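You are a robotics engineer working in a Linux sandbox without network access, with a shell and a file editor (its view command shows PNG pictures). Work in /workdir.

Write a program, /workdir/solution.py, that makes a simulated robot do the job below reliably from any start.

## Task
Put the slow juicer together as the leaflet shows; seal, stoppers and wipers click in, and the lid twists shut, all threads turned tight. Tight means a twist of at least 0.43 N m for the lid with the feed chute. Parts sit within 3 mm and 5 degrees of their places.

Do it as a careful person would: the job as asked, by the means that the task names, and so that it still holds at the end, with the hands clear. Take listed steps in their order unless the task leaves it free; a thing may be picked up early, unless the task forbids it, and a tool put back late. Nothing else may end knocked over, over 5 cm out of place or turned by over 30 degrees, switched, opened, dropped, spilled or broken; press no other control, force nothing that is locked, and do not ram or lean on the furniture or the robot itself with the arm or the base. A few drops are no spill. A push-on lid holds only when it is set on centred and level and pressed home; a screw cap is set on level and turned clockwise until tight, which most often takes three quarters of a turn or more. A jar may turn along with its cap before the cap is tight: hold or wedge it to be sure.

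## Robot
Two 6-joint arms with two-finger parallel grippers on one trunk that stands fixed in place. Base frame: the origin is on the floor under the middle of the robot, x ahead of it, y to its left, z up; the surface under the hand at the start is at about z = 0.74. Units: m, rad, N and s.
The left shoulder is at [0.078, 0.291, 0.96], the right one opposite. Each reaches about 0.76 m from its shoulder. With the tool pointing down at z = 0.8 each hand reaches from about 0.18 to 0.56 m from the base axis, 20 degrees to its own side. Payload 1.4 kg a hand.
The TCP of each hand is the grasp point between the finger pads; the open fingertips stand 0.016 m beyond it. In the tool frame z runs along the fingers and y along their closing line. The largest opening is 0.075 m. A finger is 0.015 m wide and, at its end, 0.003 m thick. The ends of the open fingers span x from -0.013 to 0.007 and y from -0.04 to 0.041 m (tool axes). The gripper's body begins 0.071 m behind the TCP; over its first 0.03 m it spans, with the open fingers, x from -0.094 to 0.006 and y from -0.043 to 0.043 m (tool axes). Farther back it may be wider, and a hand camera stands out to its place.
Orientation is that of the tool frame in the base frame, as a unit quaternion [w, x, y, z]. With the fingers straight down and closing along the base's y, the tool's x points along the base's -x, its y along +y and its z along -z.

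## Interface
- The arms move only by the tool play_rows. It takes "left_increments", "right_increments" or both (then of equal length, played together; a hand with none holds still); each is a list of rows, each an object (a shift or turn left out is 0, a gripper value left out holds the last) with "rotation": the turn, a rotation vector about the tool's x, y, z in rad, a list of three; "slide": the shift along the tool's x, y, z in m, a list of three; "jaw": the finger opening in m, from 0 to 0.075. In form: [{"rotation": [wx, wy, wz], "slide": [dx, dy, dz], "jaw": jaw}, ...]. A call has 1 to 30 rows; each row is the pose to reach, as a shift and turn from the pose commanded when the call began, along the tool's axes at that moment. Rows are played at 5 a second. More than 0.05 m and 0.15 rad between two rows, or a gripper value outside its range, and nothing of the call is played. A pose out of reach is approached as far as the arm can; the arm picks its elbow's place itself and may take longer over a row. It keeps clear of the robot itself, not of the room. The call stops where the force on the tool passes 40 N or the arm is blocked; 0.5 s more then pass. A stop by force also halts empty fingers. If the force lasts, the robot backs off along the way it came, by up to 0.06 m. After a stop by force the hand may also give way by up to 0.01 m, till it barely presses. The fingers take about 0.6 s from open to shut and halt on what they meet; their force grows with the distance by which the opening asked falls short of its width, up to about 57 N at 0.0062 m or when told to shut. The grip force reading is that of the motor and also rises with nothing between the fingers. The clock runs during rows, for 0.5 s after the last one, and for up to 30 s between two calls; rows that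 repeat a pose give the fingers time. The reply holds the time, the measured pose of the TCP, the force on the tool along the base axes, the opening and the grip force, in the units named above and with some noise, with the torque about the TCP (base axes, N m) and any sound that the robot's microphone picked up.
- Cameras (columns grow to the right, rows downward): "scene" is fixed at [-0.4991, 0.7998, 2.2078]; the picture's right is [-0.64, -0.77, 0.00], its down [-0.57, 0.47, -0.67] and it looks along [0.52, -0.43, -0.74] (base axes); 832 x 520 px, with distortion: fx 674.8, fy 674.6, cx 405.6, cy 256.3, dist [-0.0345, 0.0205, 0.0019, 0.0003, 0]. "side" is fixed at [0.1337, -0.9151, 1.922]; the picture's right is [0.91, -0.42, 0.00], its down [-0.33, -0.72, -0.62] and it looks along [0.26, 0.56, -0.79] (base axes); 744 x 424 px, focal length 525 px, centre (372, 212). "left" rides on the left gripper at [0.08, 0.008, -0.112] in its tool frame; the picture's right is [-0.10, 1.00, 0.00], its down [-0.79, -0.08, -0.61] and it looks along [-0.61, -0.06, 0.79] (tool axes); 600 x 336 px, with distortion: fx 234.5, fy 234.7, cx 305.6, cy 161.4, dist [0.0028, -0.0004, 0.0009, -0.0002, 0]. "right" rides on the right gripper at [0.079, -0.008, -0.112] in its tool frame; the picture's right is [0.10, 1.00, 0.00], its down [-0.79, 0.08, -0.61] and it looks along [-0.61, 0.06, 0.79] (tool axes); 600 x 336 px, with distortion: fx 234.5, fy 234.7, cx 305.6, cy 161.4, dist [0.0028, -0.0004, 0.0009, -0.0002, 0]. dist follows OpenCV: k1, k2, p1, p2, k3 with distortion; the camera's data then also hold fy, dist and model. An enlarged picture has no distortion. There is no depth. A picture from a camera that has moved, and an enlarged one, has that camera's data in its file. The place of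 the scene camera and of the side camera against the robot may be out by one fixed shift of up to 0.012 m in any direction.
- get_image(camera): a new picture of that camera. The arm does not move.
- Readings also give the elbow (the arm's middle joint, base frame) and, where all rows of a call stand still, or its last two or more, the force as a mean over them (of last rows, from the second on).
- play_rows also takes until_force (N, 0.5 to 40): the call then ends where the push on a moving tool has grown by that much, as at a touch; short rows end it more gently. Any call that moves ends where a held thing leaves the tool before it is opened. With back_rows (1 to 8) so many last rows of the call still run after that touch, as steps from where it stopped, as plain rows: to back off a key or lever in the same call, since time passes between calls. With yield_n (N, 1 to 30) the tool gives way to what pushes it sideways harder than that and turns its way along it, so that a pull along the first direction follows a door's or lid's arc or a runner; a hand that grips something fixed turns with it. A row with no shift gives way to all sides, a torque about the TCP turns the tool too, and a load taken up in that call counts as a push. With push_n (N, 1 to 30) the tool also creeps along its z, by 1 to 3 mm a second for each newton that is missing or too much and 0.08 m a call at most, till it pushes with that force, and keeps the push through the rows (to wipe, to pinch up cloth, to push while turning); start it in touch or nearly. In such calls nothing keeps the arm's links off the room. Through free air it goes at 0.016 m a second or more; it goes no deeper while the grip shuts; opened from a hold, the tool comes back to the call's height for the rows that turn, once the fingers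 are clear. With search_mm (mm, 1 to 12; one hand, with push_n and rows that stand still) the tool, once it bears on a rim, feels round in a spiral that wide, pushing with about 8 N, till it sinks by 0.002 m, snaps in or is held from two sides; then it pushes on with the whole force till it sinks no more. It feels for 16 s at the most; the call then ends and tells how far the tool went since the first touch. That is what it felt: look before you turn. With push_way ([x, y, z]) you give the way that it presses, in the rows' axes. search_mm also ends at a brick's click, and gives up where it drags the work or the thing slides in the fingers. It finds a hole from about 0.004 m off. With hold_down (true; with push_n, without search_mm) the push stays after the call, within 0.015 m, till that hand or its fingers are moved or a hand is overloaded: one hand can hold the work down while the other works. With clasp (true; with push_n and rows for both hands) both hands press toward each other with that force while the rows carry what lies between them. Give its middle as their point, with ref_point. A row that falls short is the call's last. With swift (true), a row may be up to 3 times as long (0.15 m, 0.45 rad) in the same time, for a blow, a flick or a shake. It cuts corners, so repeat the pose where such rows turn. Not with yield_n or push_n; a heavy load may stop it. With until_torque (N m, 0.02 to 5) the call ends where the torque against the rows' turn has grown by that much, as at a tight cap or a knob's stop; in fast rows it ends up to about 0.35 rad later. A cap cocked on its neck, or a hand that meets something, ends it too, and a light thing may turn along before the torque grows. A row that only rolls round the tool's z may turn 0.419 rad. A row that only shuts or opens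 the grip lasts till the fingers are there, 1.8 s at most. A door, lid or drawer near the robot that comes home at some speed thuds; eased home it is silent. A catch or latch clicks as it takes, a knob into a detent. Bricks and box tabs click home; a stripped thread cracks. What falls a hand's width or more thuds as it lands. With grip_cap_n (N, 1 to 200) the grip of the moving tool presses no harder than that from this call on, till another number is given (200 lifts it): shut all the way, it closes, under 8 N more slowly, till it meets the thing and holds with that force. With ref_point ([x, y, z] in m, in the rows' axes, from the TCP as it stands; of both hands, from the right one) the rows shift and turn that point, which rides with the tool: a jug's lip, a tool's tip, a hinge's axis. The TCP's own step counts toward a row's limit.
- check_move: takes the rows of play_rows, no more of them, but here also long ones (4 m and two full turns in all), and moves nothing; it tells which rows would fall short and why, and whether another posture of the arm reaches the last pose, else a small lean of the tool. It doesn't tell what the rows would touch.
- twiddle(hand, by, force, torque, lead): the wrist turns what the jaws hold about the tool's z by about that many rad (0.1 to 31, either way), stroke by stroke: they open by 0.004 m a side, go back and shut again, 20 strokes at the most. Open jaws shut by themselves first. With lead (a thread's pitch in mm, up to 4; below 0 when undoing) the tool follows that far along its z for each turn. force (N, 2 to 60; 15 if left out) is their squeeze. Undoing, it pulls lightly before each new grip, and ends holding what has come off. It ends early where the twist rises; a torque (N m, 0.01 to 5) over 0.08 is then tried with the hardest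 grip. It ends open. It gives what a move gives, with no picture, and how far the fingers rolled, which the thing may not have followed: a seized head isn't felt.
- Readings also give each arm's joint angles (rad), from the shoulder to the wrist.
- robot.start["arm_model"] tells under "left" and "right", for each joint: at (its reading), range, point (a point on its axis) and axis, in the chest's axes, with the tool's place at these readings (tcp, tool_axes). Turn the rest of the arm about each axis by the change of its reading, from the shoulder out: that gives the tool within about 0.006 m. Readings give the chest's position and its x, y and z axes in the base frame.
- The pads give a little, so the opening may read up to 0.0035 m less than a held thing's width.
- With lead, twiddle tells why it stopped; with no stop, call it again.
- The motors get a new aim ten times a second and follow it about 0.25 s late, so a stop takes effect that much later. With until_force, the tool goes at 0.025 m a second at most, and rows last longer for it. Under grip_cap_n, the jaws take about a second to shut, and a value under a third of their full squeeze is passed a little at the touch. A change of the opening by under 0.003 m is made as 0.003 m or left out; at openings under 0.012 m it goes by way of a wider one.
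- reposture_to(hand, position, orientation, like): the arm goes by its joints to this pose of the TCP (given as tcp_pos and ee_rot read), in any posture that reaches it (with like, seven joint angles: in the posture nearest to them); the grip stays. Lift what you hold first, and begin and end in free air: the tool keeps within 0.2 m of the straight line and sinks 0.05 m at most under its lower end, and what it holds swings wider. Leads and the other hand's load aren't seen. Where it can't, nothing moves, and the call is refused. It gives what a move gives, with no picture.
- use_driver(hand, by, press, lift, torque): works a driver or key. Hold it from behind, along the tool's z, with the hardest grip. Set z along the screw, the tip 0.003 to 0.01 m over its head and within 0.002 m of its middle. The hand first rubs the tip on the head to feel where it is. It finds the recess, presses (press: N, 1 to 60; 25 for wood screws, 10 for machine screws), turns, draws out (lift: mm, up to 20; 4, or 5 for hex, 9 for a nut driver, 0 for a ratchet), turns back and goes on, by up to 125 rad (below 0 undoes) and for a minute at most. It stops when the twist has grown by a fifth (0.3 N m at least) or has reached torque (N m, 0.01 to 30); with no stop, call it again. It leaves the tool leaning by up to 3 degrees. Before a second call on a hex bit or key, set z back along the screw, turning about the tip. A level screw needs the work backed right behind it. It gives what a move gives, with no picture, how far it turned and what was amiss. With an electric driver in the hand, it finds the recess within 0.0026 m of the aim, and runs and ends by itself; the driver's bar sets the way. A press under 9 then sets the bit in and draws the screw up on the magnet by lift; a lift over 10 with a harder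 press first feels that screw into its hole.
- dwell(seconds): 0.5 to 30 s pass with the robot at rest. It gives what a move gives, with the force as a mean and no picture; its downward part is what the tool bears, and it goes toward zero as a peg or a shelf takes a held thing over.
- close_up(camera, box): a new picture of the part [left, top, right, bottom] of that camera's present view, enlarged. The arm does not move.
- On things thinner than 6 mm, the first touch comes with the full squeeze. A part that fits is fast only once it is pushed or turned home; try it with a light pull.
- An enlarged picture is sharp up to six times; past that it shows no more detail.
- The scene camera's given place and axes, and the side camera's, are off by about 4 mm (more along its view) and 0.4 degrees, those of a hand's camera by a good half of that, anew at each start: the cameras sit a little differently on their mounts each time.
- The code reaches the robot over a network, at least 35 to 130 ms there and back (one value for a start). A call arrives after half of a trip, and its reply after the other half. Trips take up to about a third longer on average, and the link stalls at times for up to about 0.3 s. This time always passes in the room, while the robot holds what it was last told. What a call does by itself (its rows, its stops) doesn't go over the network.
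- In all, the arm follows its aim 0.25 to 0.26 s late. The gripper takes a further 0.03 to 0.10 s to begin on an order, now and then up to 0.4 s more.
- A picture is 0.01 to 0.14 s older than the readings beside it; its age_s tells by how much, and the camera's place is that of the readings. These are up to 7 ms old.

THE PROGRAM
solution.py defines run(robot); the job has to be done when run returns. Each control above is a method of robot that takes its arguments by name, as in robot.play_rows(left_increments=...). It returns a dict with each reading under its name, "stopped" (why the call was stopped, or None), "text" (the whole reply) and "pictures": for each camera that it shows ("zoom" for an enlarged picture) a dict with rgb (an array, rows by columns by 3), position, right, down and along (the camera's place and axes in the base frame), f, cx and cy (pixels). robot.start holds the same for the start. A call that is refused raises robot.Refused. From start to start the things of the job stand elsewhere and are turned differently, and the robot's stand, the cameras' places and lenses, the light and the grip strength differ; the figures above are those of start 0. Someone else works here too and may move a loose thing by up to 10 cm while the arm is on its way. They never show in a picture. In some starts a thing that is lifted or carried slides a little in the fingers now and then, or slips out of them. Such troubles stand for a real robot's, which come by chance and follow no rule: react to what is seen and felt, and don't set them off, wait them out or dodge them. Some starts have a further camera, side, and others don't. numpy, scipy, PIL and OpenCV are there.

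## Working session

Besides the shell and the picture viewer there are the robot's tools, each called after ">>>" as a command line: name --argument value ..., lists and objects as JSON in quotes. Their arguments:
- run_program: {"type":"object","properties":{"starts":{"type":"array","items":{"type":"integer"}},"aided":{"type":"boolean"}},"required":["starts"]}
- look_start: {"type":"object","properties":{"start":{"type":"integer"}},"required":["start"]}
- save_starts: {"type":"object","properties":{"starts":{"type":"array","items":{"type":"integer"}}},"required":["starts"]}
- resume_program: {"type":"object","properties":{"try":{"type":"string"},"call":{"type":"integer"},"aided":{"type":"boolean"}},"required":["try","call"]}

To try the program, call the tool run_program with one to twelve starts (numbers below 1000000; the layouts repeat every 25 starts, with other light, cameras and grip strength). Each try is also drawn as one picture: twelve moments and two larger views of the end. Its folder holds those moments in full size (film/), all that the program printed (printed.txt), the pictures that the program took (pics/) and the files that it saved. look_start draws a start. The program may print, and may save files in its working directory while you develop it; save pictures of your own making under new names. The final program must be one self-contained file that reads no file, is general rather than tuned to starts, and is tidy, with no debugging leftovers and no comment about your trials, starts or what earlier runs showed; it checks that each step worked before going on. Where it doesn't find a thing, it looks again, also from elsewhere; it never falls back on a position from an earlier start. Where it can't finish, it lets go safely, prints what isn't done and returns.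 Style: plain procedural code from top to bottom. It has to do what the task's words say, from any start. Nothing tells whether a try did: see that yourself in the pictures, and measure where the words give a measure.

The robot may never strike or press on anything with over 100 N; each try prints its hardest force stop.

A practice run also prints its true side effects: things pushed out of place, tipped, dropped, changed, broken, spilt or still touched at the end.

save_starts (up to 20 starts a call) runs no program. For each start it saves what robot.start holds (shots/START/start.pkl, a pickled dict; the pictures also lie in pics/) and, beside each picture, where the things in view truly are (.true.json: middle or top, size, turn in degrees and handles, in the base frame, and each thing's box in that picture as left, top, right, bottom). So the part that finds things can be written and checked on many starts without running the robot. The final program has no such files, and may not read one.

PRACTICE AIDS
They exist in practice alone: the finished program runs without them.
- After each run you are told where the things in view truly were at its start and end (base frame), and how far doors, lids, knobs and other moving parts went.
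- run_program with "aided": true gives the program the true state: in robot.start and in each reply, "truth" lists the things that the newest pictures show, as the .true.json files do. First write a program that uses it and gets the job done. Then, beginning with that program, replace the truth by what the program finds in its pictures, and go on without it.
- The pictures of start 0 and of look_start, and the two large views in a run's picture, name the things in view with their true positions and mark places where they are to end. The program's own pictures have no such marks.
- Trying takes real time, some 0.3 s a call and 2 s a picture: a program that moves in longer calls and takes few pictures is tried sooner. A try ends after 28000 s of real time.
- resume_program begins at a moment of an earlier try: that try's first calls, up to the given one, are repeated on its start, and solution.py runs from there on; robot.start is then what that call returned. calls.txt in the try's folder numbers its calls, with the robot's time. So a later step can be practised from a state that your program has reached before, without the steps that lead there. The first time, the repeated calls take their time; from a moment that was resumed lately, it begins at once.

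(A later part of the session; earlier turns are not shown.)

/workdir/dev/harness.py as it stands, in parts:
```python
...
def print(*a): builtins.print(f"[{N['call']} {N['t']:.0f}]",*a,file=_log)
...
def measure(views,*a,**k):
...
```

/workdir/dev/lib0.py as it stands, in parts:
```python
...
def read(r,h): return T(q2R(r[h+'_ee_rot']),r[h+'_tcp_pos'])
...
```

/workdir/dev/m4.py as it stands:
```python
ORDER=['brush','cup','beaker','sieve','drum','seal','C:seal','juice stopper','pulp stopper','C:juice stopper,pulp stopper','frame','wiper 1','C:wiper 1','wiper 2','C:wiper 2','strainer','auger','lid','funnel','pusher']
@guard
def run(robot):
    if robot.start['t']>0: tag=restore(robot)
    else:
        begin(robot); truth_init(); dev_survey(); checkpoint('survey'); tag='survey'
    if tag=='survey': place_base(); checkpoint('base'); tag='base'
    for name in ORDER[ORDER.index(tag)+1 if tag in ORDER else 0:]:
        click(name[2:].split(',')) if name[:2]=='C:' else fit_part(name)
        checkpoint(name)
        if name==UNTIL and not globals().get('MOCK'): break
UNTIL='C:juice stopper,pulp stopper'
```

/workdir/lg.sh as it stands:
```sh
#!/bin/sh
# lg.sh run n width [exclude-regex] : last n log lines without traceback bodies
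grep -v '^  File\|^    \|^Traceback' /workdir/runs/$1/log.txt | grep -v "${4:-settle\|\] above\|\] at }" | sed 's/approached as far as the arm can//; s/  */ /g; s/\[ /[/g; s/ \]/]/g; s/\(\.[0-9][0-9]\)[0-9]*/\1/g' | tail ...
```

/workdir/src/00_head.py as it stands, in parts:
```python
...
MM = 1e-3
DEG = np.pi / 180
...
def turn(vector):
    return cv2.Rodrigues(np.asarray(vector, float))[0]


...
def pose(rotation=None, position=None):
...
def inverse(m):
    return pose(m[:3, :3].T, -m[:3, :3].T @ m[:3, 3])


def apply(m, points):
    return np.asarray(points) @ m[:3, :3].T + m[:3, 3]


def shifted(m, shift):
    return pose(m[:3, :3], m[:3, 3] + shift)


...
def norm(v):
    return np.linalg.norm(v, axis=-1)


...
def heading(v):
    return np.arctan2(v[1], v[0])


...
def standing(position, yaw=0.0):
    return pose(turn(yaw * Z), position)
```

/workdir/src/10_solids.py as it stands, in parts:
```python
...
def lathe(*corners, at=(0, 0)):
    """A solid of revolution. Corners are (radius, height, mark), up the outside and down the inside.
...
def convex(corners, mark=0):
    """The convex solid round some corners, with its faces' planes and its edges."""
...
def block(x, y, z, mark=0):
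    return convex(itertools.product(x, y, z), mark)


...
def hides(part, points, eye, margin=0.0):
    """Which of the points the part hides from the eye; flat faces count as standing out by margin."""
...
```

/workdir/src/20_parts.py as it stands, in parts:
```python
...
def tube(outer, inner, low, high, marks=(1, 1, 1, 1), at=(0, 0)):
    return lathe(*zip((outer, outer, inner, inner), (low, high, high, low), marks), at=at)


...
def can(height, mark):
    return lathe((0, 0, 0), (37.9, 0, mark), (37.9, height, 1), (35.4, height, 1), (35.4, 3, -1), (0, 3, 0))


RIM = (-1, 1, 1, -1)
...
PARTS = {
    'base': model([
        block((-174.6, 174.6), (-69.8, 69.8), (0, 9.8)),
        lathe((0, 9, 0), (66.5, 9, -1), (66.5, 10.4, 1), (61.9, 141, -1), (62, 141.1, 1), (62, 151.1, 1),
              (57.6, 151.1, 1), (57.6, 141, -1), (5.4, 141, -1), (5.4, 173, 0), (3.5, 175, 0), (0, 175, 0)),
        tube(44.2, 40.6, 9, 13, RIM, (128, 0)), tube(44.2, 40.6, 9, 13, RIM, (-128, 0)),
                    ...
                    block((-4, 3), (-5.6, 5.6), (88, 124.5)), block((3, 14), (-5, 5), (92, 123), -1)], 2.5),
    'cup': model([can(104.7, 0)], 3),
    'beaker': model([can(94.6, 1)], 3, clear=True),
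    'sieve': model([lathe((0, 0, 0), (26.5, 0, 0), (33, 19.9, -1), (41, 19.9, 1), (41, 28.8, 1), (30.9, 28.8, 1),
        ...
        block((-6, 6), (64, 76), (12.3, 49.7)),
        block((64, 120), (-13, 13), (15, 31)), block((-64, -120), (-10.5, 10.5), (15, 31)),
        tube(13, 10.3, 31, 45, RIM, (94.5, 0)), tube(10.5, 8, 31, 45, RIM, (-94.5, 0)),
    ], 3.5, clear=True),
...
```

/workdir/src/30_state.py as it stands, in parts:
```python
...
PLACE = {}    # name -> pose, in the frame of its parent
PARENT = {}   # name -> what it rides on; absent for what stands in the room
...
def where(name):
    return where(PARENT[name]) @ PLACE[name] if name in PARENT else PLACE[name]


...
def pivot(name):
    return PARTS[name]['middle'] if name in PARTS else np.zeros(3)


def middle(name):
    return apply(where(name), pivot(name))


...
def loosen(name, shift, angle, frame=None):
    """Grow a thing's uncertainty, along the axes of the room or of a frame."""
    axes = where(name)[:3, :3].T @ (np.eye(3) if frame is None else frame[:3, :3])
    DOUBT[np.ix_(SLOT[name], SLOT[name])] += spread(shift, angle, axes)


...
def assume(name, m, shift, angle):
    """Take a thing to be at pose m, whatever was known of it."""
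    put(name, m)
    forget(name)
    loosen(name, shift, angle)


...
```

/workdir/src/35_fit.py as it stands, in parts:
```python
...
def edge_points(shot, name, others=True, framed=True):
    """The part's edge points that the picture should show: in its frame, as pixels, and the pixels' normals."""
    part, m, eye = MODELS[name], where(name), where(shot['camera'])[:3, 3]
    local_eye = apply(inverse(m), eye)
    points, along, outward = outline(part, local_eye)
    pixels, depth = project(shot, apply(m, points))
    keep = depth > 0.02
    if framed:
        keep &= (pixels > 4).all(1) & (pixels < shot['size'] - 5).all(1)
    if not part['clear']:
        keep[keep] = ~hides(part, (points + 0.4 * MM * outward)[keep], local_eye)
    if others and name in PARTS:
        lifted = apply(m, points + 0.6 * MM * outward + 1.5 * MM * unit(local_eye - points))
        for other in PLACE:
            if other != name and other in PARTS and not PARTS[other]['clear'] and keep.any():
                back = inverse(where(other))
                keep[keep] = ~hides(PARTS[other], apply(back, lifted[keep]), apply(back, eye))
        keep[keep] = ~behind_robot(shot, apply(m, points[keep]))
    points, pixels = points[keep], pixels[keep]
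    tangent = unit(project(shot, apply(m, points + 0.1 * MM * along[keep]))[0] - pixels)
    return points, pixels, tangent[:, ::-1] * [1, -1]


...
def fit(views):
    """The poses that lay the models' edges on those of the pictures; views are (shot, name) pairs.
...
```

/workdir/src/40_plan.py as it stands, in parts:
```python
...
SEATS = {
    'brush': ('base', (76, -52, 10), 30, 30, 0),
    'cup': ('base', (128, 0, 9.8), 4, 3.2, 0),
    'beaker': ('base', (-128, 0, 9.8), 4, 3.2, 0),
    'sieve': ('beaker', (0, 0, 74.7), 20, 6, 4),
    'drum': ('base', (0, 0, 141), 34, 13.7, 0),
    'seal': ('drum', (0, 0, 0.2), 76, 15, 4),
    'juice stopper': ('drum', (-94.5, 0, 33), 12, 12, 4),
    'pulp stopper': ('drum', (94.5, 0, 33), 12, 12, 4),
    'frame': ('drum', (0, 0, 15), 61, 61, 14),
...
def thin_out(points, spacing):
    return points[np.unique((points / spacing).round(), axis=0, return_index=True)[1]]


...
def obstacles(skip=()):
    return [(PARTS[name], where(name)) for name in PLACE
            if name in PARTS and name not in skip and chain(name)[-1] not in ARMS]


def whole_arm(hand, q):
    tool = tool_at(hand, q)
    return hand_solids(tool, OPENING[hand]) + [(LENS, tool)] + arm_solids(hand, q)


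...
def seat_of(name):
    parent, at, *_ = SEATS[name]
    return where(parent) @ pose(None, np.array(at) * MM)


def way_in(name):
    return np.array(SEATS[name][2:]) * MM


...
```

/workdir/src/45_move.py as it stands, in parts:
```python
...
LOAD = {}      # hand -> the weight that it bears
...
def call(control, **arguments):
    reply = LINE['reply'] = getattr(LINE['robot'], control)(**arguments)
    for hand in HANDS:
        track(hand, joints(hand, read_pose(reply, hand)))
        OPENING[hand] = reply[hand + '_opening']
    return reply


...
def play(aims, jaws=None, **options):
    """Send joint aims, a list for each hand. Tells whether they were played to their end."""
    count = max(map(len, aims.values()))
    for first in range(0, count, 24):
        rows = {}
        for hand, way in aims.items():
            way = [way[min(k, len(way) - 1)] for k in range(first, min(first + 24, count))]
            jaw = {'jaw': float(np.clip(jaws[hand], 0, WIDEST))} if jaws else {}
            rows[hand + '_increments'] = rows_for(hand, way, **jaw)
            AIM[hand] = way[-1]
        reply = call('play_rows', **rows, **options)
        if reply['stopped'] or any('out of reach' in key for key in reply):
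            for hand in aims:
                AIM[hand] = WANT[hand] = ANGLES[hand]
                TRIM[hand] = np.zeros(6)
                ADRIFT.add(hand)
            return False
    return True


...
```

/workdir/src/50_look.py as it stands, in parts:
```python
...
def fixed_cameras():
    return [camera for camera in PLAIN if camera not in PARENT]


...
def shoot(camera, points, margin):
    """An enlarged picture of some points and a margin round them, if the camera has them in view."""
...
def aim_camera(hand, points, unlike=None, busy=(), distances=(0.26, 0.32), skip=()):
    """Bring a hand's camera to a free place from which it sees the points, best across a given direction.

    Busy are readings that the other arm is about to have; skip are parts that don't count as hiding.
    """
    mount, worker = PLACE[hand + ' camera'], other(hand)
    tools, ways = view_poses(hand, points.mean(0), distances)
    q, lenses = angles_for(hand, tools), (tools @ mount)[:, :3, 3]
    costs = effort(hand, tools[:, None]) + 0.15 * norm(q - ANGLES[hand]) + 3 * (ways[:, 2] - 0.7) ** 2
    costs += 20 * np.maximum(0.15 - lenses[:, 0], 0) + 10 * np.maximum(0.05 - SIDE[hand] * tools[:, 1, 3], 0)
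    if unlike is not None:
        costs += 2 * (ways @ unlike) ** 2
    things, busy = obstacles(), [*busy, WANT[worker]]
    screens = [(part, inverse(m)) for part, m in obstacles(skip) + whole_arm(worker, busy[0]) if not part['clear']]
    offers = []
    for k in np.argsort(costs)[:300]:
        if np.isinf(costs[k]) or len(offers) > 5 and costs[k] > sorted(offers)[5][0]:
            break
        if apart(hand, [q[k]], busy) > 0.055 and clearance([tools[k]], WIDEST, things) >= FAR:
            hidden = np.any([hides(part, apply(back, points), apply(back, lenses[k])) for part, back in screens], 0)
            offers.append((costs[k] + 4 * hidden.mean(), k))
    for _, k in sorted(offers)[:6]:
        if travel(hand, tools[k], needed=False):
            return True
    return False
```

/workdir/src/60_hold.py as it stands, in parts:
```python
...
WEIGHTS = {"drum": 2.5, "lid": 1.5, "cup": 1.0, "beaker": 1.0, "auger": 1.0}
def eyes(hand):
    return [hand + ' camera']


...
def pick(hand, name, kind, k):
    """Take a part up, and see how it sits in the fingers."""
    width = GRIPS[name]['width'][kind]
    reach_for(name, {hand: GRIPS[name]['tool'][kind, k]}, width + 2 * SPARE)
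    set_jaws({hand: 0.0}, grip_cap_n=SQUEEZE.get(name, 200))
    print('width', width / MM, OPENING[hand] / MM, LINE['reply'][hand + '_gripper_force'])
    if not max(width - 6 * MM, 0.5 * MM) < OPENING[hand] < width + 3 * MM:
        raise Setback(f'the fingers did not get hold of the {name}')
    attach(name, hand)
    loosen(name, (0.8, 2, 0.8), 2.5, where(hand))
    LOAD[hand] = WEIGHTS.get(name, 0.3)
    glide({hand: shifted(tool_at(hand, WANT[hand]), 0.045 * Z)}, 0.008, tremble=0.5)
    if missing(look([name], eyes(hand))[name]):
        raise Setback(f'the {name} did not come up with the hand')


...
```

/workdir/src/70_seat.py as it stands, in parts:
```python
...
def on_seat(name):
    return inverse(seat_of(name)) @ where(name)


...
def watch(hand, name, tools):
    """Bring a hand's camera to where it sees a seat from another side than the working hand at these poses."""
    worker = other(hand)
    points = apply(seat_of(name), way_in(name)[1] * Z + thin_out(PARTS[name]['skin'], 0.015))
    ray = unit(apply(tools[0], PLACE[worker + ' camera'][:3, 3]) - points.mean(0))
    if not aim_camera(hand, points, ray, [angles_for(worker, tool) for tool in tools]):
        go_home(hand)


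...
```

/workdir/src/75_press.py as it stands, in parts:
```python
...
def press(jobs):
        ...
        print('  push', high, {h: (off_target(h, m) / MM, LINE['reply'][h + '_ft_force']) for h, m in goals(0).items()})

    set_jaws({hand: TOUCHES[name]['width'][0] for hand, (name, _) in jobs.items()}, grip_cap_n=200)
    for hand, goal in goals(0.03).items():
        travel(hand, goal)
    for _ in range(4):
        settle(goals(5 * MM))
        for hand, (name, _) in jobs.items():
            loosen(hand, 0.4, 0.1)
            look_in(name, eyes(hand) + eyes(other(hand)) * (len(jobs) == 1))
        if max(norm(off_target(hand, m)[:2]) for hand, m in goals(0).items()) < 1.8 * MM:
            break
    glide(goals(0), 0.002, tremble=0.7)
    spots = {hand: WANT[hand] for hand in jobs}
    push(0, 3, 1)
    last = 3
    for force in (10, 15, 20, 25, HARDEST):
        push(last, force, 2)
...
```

```bash
cd /workdir && python3 - <<'E'
def sub(f,a,b):
    s=open(f).read(); assert a in s,(f,a); open(f,'w').write(s.replace(a,b))
s=open('src/20_parts.py').read(); a=s.index("        block((-174.6"); b=s.index("    ], 4),")
s=s[:a]+'''        block((-174.6, 174.6), (-69.7, 69.7), (-0.8, 9)),
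        lathe((0, 8, 0), (66.4, 8, -1), (66.4, 10, 1), (62, 139.9, -1), (62, 140, 1), (62, 150, 1),
              (57.6, 150, 1), (57.6, 140, -1), (5.6, 140, -1), (5.6, 172, 0), (4.5, 174, 0), (0, 174, 0)),
        tube(44, 40.6, 8, 12.5, RIM, (128, 0)), tube(44, 40.6, 8, 12.5, RIM, (-128, 0)),
        tube(10.3, 7, 8, 39.7, RIM, (76, -52)),
        block((6.8, 12.7), (66.3, 75.7), (140, 166)), block((-6.8, -12.7), (66.3, 75.7), (140, 166)),
        block((-12.7, 12.7), (66.3, 75.7), (101, 140)),
        convex((12 * np.cos(a), y, 65.3 + 12 * np.sin(a)) for a in np.arange(12) * np.pi / 6 for y in (-67.2, -64)),
'''+s[b:]
s=s.replace("can(104.7, 0)","can(105, 0)").replace("can(94.6, 1)","can(95, 1)")
s=s.replace("block((64, 120), (-13, 13), (15, 31)), block((-64, -120), (-10.5, 10.5), (15, 31))","block((64, 119.6), (-12.8, 12.8), (15, 31)), block((-64, -119.6), (-10.4, 10.4), (15, 31))")
s=s.replace("tube(13, 10.3, 31, 45, RIM, (94.5, 0)), tube(10.5, 8, 31, 45, RIM, (-94.5, 0))","tube(13.2, 10.3, 31, 45.8, RIM, (96, 0)), tube(11, 8, 31, 45.8, RIM, (-96, 0))")
open('src/20_parts.py','w').write(s)
s=open('src/40_plan.py').read()
s=s.replace("(128, 0, 9.8), 4, 3.2, 0","(128, 0, 10), 4, 3.5, 0.5").replace("(-128, 0, 9.8), 4, 3.2, 0","(-128, 0, 10), 4, 3.5, 0.5").replace("(0, 0, 74.7)","(0, 0, 75)").replace("(0, 0, 141)","(0, 0, 140)").replace("(-94.5, 0, 33), 12, 12, 4","(-96, 0, 34), 36, 12, 4").replace("(94.5, 0, 33), 12, 12, 4","(96, 0, 34), 36, 12, 4").replace("104.7","105").replace("94.6","95").replace("151.1","150")
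open('src/40_plan.py','w').write(s)
sub('src/35_fit.py',"if other != name and other in PARTS and not PARTS[other]['clear'] and keep.any():","if other != name and other in PARTS and (name == 'base' or not PARTS[other]['clear']) and keep.any():")
sub('src/45_move.py',"        reply = call('play_rows', **rows, **options)\n","            loosen(hand, 0.3, 0.08)\n        reply = call('play_rows', **rows, **options)\n")
sub('src/70_seat.py',"                loosen(hand, 0.4, 0.1)\n","")
sub('src/75_press.py',"            loosen(hand, 0.4, 0.1)\n            look_in","            look_in")
sub('src/60_hold.py',"    LOAD[hand] = WEIGHTS.get(name, 0.3)\n","    LOAD[hand] = WEIGHTS.get(name, 0.3)\n    loosen(hand, 0.3 * LOAD[hand], 0.1 * LOAD[hand])\n")
sub('src/50_look.py',"    screens = [(part, inverse(m)) for part, m in obstacles(skip) + whole_arm(worker, busy[0]) if not part['clear']]","    screens = [(part, inverse(m)) for part, m in obstacles(skip) + whole_arm(worker, busy[0])]")
sub('src/50_look.py',"hidden = np.any([hides(part, apply(back, points), apply(back, lenses[k])) for part, back in screens], 0)","hidden = np.max([hides(part, apply(back, points), apply(back, lenses[k])) * (1 - 0.4 * part['clear'])\n                             for part, back in screens], 0)")
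sub('src/70_seat.py',"    points = apply(seat_of(name), way_in(name)[1] * Z + thin_out(PARTS[name]['skin'], 0.015))\n","    top, gate, _ = way_in(name)\n    points = apply(seat_of(name), np.vstack([thin_out(PARTS[name]['skin'], 0.015) + height * Z for height in (gate, top)]))\n")
E
cat > src/55_find.py <<'E'

# ---------------------------------------------------------------- finding the parts

def rest_tilts(name):
    """The tilts at which a part can rest on a level top."""
    points = PARTS[name]['skin']
    side = np.c_[norm(points[:, :2]), points[:, 2] - points[:, 2].mean()]
    profile = np.vstack([side, side * [-1, 1]])
    hull = ConvexHull(profile)
    tilts = [np.arctan2(nr, -nz) for (nr, nz, _), ends in zip(hull.equations, hull.simplices)
             if nr > -1e-6 and np.prod(profile[ends] @ [nz, -nr]) < -MM ** 2]
    return sorted(np.abs(tilts))


def resting(name, rotation, point, floor):
    """The pose in which a part, so turned, rests on a floor with its middle over a point."""
    place = point - rotation @ pivot(name)
    return pose(rotation, [*place[:2], floor - (PARTS[name]['skin'] @ rotation[2]).min()])


def best_guess(name, guesses, shots):
    """Try poses of a part, each with its doubt, on some pictures; keep the one that suits best and give its support."""
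    results = []
    for m, shift, angle in guesses:
        assume(name, m, shift, angle)
        views = [(shot, name) for shot in shots if len(edge_points(shot, name)[0]) >= 12]
        if views:
            result = fit(views)
            results.append((result['support'].mean(), len(results), result['where'][name]))
    support, _, m = max(results, default=(0, 0, guesses[0][0]))
    assume(name, m, 1.5, 3)
    return support
E
cat > /tmp/t.py <<'E'
exec(open('/workdir/dev/off.py').read())
for n in PARTS: print(n,np.array(rest_tilts(n))/DEG)
E
python3 /tmp/t.py
cat >> dev/harness.py <<'E'
def dev_lying(name,hand):
    p=middle(name); p[2]=0.755; aim_camera(hand,p[None]+np.zeros((2,1)),distances=(0.2,),skip=[name]); shots=[shoot(c,p[None],0.03) for c in eyes(hand)+fixed_cameras()]
    t=rest_tilts(name)[1]; s=best_guess(name,[(resting(name,turn(a*DEG*Z)@turn(t*Y),p,0.742),4,12) for a in range(0,360,30)],shots[:1])
    print('lying',s,where(name)[:3,2]); measure([(x,name) for x in shots])
E
sed -i "s/^    if tag=='survey'/    if tag=='juice stopper' and START==1: dev_lying('pulp stopper','left')\n    if tag=='survey'/; s/^UNTIL=.*/UNTIL='C:wiper 2'/" dev/m4.py
cat >> dev/harness.py <<'E'
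def dev_reseat():
    if not N.get('v2') and 'drum' in PARENT:
        N['v2']=1; PLACE['base']=shifted(PLACE['base'],0.0015*Z); loosen('base',1,0.2)
        for n in SEATS:
            if n in PARENT: m=on_seat(n); assume(n,seat_of(n)@standing(0.0015*Z*('stopper' in n),heading(m[:3,0])),0.5,0.4)
E
sed -i "s/tag=restore(robot)/tag=restore(robot); dev_reseat()/" dev/m4.py; ./build.sh m4
```

```text
base [  0.   125.32 173.68 180.  ]
brush [  0.    84.37 169.36 180.  ]
cup [  0.  90. 180.]
beaker [  0.  90. 180.]
sieve [  0. 180.]
drum [  0. 180.]
seal [  0.    71.57 180.  ]
juice stopper [  0.    65.77  90.   180.  ]
pulp stopper [  0.    65.13  90.   180.  ]
frame [  0.    90.35 180.  ]
wiper 1 [  0.  90. 180.]
wiper 2 [  0.  90. 180.]
strainer [  0.    78.25 180.  ]
auger [  0.    90.84 136.36 180.  ]
lid [  0.   127.47 180.  ]
funnel [  0.    61.68 180.  ]
pusher [  0.    84.79 180.  ]
```

>>> resume_program --try "027_start1" --call 403

```text
start 1: the program ran to its end; ended at 592 s after 5 calls; force stops 0; side effects: none; picture: runs/029_start1/film.png
truly, at the start (base frame, m): juicer motor base middle [0.465, 0.019, 0.827], turned -22.0 degrees; juice beaker middle [0.392, -0.248, 0.795], turned -120.0 degrees; foam sieve middle [0.323, -0.373, 0.762], turned -89.0 degrees; pulp cup middle [0.428, -0.357, 0.8], turned -89.0 degrees; cleaning brush middle [0.255, -0.287, 0.765], turned 1.0 degrees; juicing drum middle [0.582, 0.387, 0.786], turned 74.0 degrees; wiper frame middle [0.38, 0.455, 0.77], turned -90.0 degrees; steel strainer middle [0.364, 0.305, 0.777], turned 100.0 degrees; auger middle [0.633, -0.508, 0.771], turned 25.0 degrees; feed funnel middle [0.647, -0.381, 0.763], turned 7.0 degrees; food pusher middle [0.313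, -0.498, 0.797], turned 19.0 degrees; shaft seal middle [0.269, 0.509, 0.76], turned 106.0 degrees; juice stopper middle [0.416, 0.205, 0.753], turned -170.0 degrees; pulp stopper middle [0.252, 0.201, 0.754], turned 68.0 degrees; silicone wiper middle [0.257, 0.31, 0.775], turned -90.0 degrees; silicone wiper middle [0.257, 0.255, 0.775], turned -90.0 degrees
truly, at the end (base frame, m): juicer motor base middle [0.305, -0.011, 0.827], turned -93.0 degrees; juice beaker middle [0.307, 0.117, 0.797], turned -50.0 degrees; foam sieve middle [0.305, 0.117, 0.839], turned 91.0 degrees; pulp cup middle [0.296, -0.138, 0.802], turned -46.0 degrees; cleaning brush middle [0.251, -0.085, 0.813], turned 157.0 degrees; juicing drum middle [0.308, -0.011, 0.918], turned -92.0 degrees; wiper frame middle [0.38, 0.455, 0.77], turned -90.0 degrees; steel strainer middle [0.364, 0.305, 0.777], turned 101.0 degrees; auger middle [0.632, -0.508, 0.771], turned 25.0 degrees; feed funnel middle [0.647, -0.381, 0.763], turned 7.0 degrees; food pusher middle [0.313, -0.499, 0.797], turned 19.0 degrees; shaft seal middle [0.302, -0.01, 0.893], turned -4.0 degrees; juice stopper middle [0.306, 0.086, 0.928], turned 177.0 degrees; pulp stopper middle [0.252, 0.201, 0.754], turned 68.0 degrees; silicone wiper middle [0.257, 0.31, 0.775], turned -90.0 degrees; silicone wiper middle [0.257, 0.255, 0.775], turned -90.0 degrees
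FAILED TypeError: cannot unpack non-iterable NoneType object
```

```bash
cd /workdir && ./lg.sh 029_start1 200 190 | head -90
```

```text
[403 588] RESTORED juice stopper 587.9 587.9 [array([0. , 0.4, 0.3]), array([0. , -0.1, 0.2])]
[408 592] lying 0.61 [-0.02 -0.89 0.45]
[408 592] ov79 le,sc,si pulp stopper:0.83[0.9 -0.5 -0.3]
TypeError: cannot unpack non-iterable NoneType object
[408 592] END real 149 cpu 3
```

```bash
cd /workdir && wc -l src/* dev/*.py && cat build.sh lg.sh
```

```text
    92 src/00_head.py
   161 src/10_solids.py
    63 src/20_parts.py
    94 src/25_robot.py
   167 src/30_state.py
   217 src/35_fit.py
   228 src/40_plan.py
   174 src/45_move.py
   144 src/50_look.py
    32 src/55_find.py
    90 src/60_hold.py
   125 src/65_base.py
   100 src/70_seat.py
    71 src/75_press.py
    54 dev/align.py
    19 dev/armfit.py
    32 dev/armfit2.py
    16 dev/e1.py
    46 dev/e2.py
    17 dev/e3.py
    29 dev/e_survey.py
    44 dev/env.py
    10 dev/env2.py
    97 dev/harness.py
    14 dev/joint.py
    25 dev/kp.py
   146 dev/lib0.py
     4 dev/m1.py
    34 dev/m2.py
    14 dev/m3.py
    13 dev/m4.py
     3 dev/m5.py
    62 dev/mock.py
    23 dev/off.py
    53 dev/params.py
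    17 dev/prof.py
    23 dev/reach.py
    53 dev/shape.py
    35 dev/shape2.py
    53 dev/shape3.py
    14 dev/showv.py
    14 dev/t_base.py
    23 dev/t_fit.py
    19 dev/t_probe.py
    23 dev/t_probe2.py
     6 dev/t_route.py
    16 dev/top.py
    15 dev/top2.py
  2824 total
#!/bin/sh
cd /workdir
if [ -n "$1" ]; then cat src/*.py dev/harness.py dev/$1.py > solution.py; else cat src/*.py > solution.py; fi
python3 -m py_compile solution.py
#!/bin/sh
# lg.sh run n width [exclude-regex] : last n log lines without traceback bodies
grep -v '^  File\|^    \|^Traceback' /workdir/runs/$1/log.txt | grep -v "${4:-settle\|\] above\|\] at }" | sed 's/approached as far as the arm can//; s/  */ /g; s/\[ /[/g; s/ \]/]/g; s/\(\.[0-9][0-9]\)[0-9]*/\1/g' | tail -${2:-20} | cut -c1-${3:-200}
```

```bash
cd /workdir && cat src/00_head* src/10_solids* src/20_parts*
```

```text
"""Put the slow juicer together as its leaflet shows.

Every part has a small solid model. Its pose is found by fitting the model's edges to enlarged
pictures, and is measured again before each grip, in the grip, and after each step.
"""
import itertools

import cv2
import numpy as np
from scipy.spatial import ConvexHull
from scipy.spatial.transform import Rotation

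MM = 1e-3
DEG = np.pi / 180
X, Y, Z = np.eye(3)
TABLE = 0.74
MAT = 0.7477


# ---------------------------------------------------------------- poses

def turn(vector):
    return cv2.Rodrigues(np.asarray(vector, float))[0]


def turn_of(matrix):
    return Rotation.from_matrix(matrix[:3, :3]).as_rotvec()


def pose(rotation=None, position=None):
    m = np.eye(4)
    if rotation is not None:
        m[:3, :3] = rotation
    if position is not None:
        m[:3, 3] = position
    return m


def inverse(m):
    return pose(m[:3, :3].T, -m[:3, :3].T @ m[:3, 3])


def apply(m, points):
    return np.asarray(points) @ m[:3, :3].T + m[:3, 3]


def shifted(m, shift):
    return pose(m[:3, :3], m[:3, 3] + shift)


def turned(m, vector, pivot):
    r = turn(vector)
    return pose(r @ m[:3, :3], pivot + r @ (m[:3, 3] - pivot))


def norm(v):
    return np.linalg.norm(v, axis=-1)


def unit(v):
    return v / (norm(v)[..., None] + 1e-12)


def wrap(angle, period=2 * np.pi):
    return (angle + period / 2) % period - period / 2


def heading(v):
    return np.arctan2(v[1], v[0])


def flat(angle):
    return np.array([np.cos(angle), np.sin(angle), 0.0])


def angle_between(a, b):
    return np.arctan2(norm(np.cross(a, b)), a @ b)


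def swing(a, b):
    """The shortest turn, as a vector, that brings direction a to direction b."""
    return unit(np.cross(a, b)) * angle_between(a, b)


def between(a, b, share):
    return pose(turn(share * turn_of(b[:3, :3] @ a[:3, :3].T)) @ a[:3, :3],
                a[:3, 3] + share * (b[:3, 3] - a[:3, 3]))


def standing(position, yaw=0.0):
    return pose(turn(yaw * Z), position)


# ---------------------------------------------------------------- solid models (sizes in mm)

def lathe(*corners, at=(0, 0)):
    """A solid of revolution. Corners are (radius, height, mark), up the outside and down the inside.

    Mark 1: the corner shows as a line; 0: only where it is the outline; -1: never.
    """
    c = np.array(corners, float)
    return {'rz': c[:, :2] * MM, 'mark': c[:, 2], 'at': np.array([*at, 0.0]) * MM}


def convex(corners, mark=0):
    """The convex solid round some corners, with its faces' planes and its edges."""
    corners = np.array(list(corners), float) * MM
    hull = ConvexHull(corners)
    planes = hull.equations
    edges = [(*corners[np.delete(hull.simplices[i], k)], planes[i, :3], planes[j, :3])
             for (i, k), j in np.ndenumerate(hull.neighbors) if i < j and planes[i, :3] @ planes[j, :3] < 0.97]
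    return {'planes': np.unique(planes.round(7), axis=0), 'edges': edges, 'faces': corners[hull.simplices],
            'mark': mark}


def block(x, y, z, mark=0):
    return convex(itertools.product(x, y, z), mark)


def ring_points(solid, radius, height, angles):
    radial = np.stack([np.cos(angles), np.sin(angles), 0 * angles], 1)
    return solid['at'] + radial * np.reshape(radius, (-1, 1)) + np.reshape(height, (-1, 1)) * Z, radial


def face_normals(solid):
    step = np.roll(solid['rz'], -1, 0) - solid['rz']
    return unit(np.stack([step[:, 1], -step[:, 0]], 1))


def creases(solid, spacing):
    """Points on a solid's corners: place, direction, the two faces' normals and the mark."""
    out = []
    if 'rz' in solid:
        normals = face_normals(solid)
        for k, (radius, height) in enumerate(solid['rz']):
            if radius > 0 and solid['mark'][k] >= 0:
                count = max(20, int(2 * np.pi * radius / spacing))
                points, radial = ring_points(solid, radius, np.full(count, height),
                                             np.arange(count) * 2 * np.pi / count)
                faces = [radial * n[0] + Z * n[1] for n in (normals[k - 1], normals[k])]
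                out.append(np.c_[points, np.cross(Z, radial), faces[0], faces[1], np.full(count, solid['mark'][k])])
    elif solid['mark'] >= 0:
        for a, b, one, other in solid['edges']:
            count = max(2, int(norm(b - a) / spacing))
            points = a + (np.arange(count)[:, None] + 0.7) / (count + 0.4) * (b - a)
            out.append(np.c_[points, np.tile([*unit(b - a), *one, *other, solid['mark']], (count, 1))])
    return out


def model(solids, spacing, clear=False, **more):
    part = dict(solids=solids, spacing=spacing * MM, clear=clear, **more)
    part['creases'] = np.vstack([c for s in solids for c in creases(s, part['spacing'])])
    part['skin'] = np.vstack([skin(s, max(part['spacing'] * 2, 4 * MM)) for s in solids])
    low, high = part['skin'].min(0), part['skin'].max(0)
    part['middle'] = np.array([0, 0, (low[2] + high[2]) / 2])
    part['radius'] = norm(part['skin'] - part['middle']).max()
    part['box'] = (high + low) / 2, (high - low) / 2
    return part


def skin(solid, spacing):
    """Points spread over a solid's surface."""
    out = []
    if 'rz' not in solid:
        for face in solid['faces']:
            count = int(norm(face - np.roll(face, 1, 0)).max() / spacing * 1.5) + 1
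            out += [np.array([i, j, count - i - j]) @ face / count
                    for i in range(count + 1) for j in range(count + 1 - i)]
        points = np.vstack([solid['faces'].reshape(-1, 3), out])
        return points[np.unique((points / spacing).round(), axis=0, return_index=True)[1]]
    for a, b in zip(solid['rz'], np.roll(solid['rz'], -1, 0)):
        for radius, height in np.linspace(a, b, int(norm(b - a) / spacing) + 1, endpoint=False):
            count = int(2 * np.pi * radius / spacing) + 1
            out.append(ring_points(solid, radius, np.full(count, height), np.arange(count) * 2 * np.pi / count)[0])
    return np.vstack(out)


def outline(part, eye):
    """The edges that a camera at eye could see: points, their directions and the ways out of the solid."""
    c = part['creases']
    view = eye - c[:, :3]
    front = [(c[:, k:k + 3] * view).sum(1) > 0 for k in (6, 9)]
    marked = (c[:, 12] > 0) & (front[0] | front[1] | part['clear'])
    c = c[(front[0] != front[1]) | marked]
    out = [np.c_[c[:, :6], unit(c[:, 6:9] + c[:, 9:12])]]
    for solid in part['solids']:
        if 'rz' not in solid:
            continue
        e = eye - solid['at']
        for a, b, n in zip(solid['rz'], np.roll(solid['rz'], -1, 0), face_normals(solid)):
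            if n[0] < 0.2 or norm(b - a) < 2.5 * MM:
                continue
            cosine = (a[0] + (b[0] - a[0]) * (e[2] - a[1]) / (b[1] - a[1])) / (np.hypot(e[0], e[1]) + 1e-9)
            if abs(cosine) < 0.95:
                count = max(2, int(norm(b - a) / part['spacing']))
                rz = np.tile(a + (np.arange(count)[:, None] + 0.5) / count * (b - a), (2, 1))
                angles = heading(e) + np.repeat([-1, 1], count) * np.arccos(cosine)
                points, radial = ring_points(solid, rz[:, 0], rz[:, 1], angles)
                out.append(np.c_[points, Z * n[0] - radial * n[1], radial * n[0] + Z * n[1]])
    out = np.vstack(out)
    return out[:, :3], out[:, 3:6], out[:, 6:]


def hides(part, points, eye, margin=0.0):
    """Which of the points the part hides from the eye; flat faces count as standing out by margin."""
    hidden = np.zeros(len(points), bool)
    ray = eye - points
    share = np.clip(((part['middle'] - points) * ray).sum(1) / (ray * ray).sum(1), 0, 1)
    near = np.flatnonzero(norm(points + share[:, None] * ray - part['middle']) < part['radius'] + margin)
    if not len(near):
        return hidden
    d = ray[near] + 1e-12
    for solid in part['solids']:
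        if 'rz' not in solid:
            rate = d @ solid['planes'][:, :3].T
            t = (margin - points[near] @ solid['planes'][:, :3].T - solid['planes'][:, 3]) / rate
            hidden[near] |= np.where(rate < 0, t, 0).max(1).clip(0) < np.where(rate > 0, t, 1).min(1).clip(max=1)
            continue
        p = points[near] - solid['at']
        a = solid['rz']
        dr, dz = (np.roll(a, -1, 0) - a).T
        dz = np.where(np.abs(dz) < 1e-6, 1e-6, dz)
        t0, t1 = (a[:, 1] - p[:, 2:]) / d[:, 2:], dz / d[:, 2:]
        dd, pd = (d[:, :2] ** 2).sum(1)[:, None], (p[:, :2] * d[:, :2]).sum(1)[:, None]
        qa = dd * t1 ** 2 - dr ** 2 + 1e-20
        qb = (dd * t0 + pd) * t1 - a[:, 0] * dr
        qc = (p[:, :2] ** 2).sum(1)[:, None] + (2 * pd + dd * t0) * t0 - a[:, 0] ** 2
        square = qb * qb - qa * qc
        for sign in (-1, 1):
            along = (sign * np.sqrt(np.maximum(square, 0)) - qb) / qa
            t = t0 + along * t1
            hidden[near] |= ((square > 0) & (along >= 0) & (along <= 1) & (t > 0) & (t < 1)).any(1)
    return hidden


def distance(part, points):
    """How far the points lie outside the part (below 0: inside)."""
    best = np.full(len(points), np.inf)
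    for solid in part['solids']:
        if 'rz' in solid:
            p = points - solid['at']
            a = solid['rz']
            dr, dz = (np.roll(a, -1, 0) - a).T
            r, z = np.hypot(p[:, 0], p[:, 1])[:, None] - a[:, 0], p[:, 2:] - a[:, 1]
            share = np.clip((r * dr + z * dz) / (dr * dr + dz * dz), 0, 1)
            gap = np.sqrt(((r - share * dr) ** 2 + (z - share * dz) ** 2).min(1))
            crossings = ((z < 0) != (z < dz)) & (r < dr * z / (dz + 1e-12))
            gap[crossings.sum(1) % 2 == 1] *= -1
        else:
            gap = (points @ solid['planes'][:, :3].T + solid['planes'][:, 3]).max(1)
        best = np.minimum(best, gap)
    return best

# ---------------------------------------------------------------- the juicer's parts

def tube(outer, inner, low, high, marks=(1, 1, 1, 1), at=(0, 0)):
    return lathe(*zip((outer, outer, inner, inner), (low, high, high, low), marks), at=at)


def plug(stem, head, step, height, bore=0):
    return lathe((bore, 0, 0), (stem - 1, 0, 0), (stem, 1, 0), (stem, step, -1), (head, step, 0),
                 (head, height - 1.3, 0), (head - 1.3, height, 0), (bore, height, 1))


def can(height, mark):
    return lathe((0, 0, 0), (37.9, 0, mark), (37.9, height, 1), (35.4, height, 1), (35.4, 3, -1), (0, 3, 0))


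RIM = (-1, 1, 1, -1)
WIPER = [block((-2.2, 2.2), (-5.8, 5.8), (0, 54))]
PARTS = {
    'base': model([
        block((-174.6, 174.6), (-69.7, 69.7), (-0.8, 9)),
        lathe((0, 8, 0), (66.4, 8, -1), (66.4, 10, 1), (62, 139.9, -1), (62, 140, 1), (62, 150, 1),
              (57.6, 150, 1), (57.6, 140, -1), (5.6, 140, -1), (5.6, 172, 0), (4.5, 174, 0), (0, 174, 0)),
        tube(44, 40.6, 8, 12.5, RIM, (128, 0)), tube(44, 40.6, 8, 12.5, RIM, (-128, 0)),
        tube(10.3, 7, 8, 39.7, RIM, (76, -52)),
        block((6.8, 12.7), (66.3, 75.7), (140, 166)), block((-6.8, -12.7), (66.3, 75.7), (140, 166)),
        block((-12.7, 12.7), (66.3, 75.7), (101, 140)),
        convex((12 * np.cos(a), y, 65.3 + 12 * np.sin(a)) for a in np.arange(12) * np.pi / 6 for y in (-67.2, -64)),
    ], 4),
    'brush': model([lathe((0, 0, 0), (4.9, 0, 0), (5.9, 1, 0), (5.9, 88, -1), (0, 88, 0)),
                    block((-4, 3), (-5.6, 5.6), (88, 124.5)), block((3, 14), (-5, 5), (92, 123), -1)], 2.5),
    'cup': model([can(105, 0)], 3),
    'beaker': model([can(95, 1)], 3, clear=True),
    'sieve': model([lathe((0, 0, 0), (26.5, 0, 0), (33, 19.9, -1), (41, 19.9, 1), (41, 28.8, 1), (30.9, 28.8, 1),
                          (30.9, 19.9, 1), (24.8, 2.8, 1), (0, 2.8, 0))], 3),
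    'drum': model([
        lathe((16.9, 0, 1), (57, 0, -1), (57, 10.3, -1), (64, 10.3, 0), (64, 76, 1), (60, 76, 1), (60, 15, 1),
              (16.9, 15, 1)),
        block((-6, 6), (64, 76), (12.3, 49.7)),
        block((64, 119.6), (-12.8, 12.8), (15, 31)), block((-64, -119.6), (-10.4, 10.4), (15, 31)),
        tube(13.2, 10.3, 31, 45.8, RIM, (96, 0)), tube(11, 8, 31, 45.8, RIM, (-96, 0)),
    ], 3.5, clear=True),
    'seal': model([plug(16.4, 21, 14.8, 25, 7)], 2),
    'juice stopper': model([plug(7.5, 12.45, 12, 25.7)], 1.5),
    'pulp stopper': model([plug(9.7, 14.8, 12, 25.7)], 1.5),
    'frame': model([tube(59, 38.9, 0, 5), tube(50.4, 48.3, 40, 45, (0, 0, 0, 0))] + [
        solid for s in (-1, 1) for solid in (
            block((48.6 * s, 58 * s), (-9.5, 9.5), (5, 42.3), 1),
            block((50.6 * s, 55.9 * s), (-6.3, 6.3), (42.3, 42.4)),
            block((-4.9, 4.9), (48.6 * s, 51.9 * s), (5, 40)))], 3),
    'wiper 1': model(WIPER, 1.5),
    'wiper 2': model(WIPER, 1.5),
    'strainer': model([lathe((37, 0, 0), (47, 50, -1), (47.4, 50, 1), (47.4, 58, 1), (43.4, 58, 1), (43.4, 50, 1),
                             (35.1, 5, 1), (22.1, 5, 0), (22.1, 0, 0))], 3),
    'auger': model([lathe((0, 0, 0), (30.2, 0, 0), (29.8, 27.3, 1), (18, 32.3, -1), (7.8, 33.8, 1), (7.8, 48, 0),
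                          (6, 50, 1), (0, 50, 0))], 2),
    'lid': model([lathe((68, 0, 0), (68, 15.5, 1), (22.4, 15.5, -1), (22.4, 75, 1), (19.3, 75, 1), (19.3, 12, -1),
                        (64.5, 12, -1), (64.5, 0, -1))], 3.5, clear=True),
    'funnel': model([lathe((27.1, 0, 0), (27.1, 14, -1), (46.5, 36, 1), (42.9, 36, 1), (24.5, 15, 1), (18.9, 15, 1),
                           (18.9, 12, 0), (23.3, 12, -1), (23.3, 0, 0))], 3),
    'pusher': model([lathe((0, 0, 0), (16.5, 0, 0), (18, 1.5, 0), (18, 61.8, -1), (23.5, 61.8, 0), (23.5, 65.7, 1),
                           (9, 65.7, -1), (9, 82.3, -1), (10.9, 82.3, 0), (13.9, 85.3, 0), (13.9, 95, 0),
                           (10.9, 98, 0), (0, 98, 0))], 2.5),
}
```

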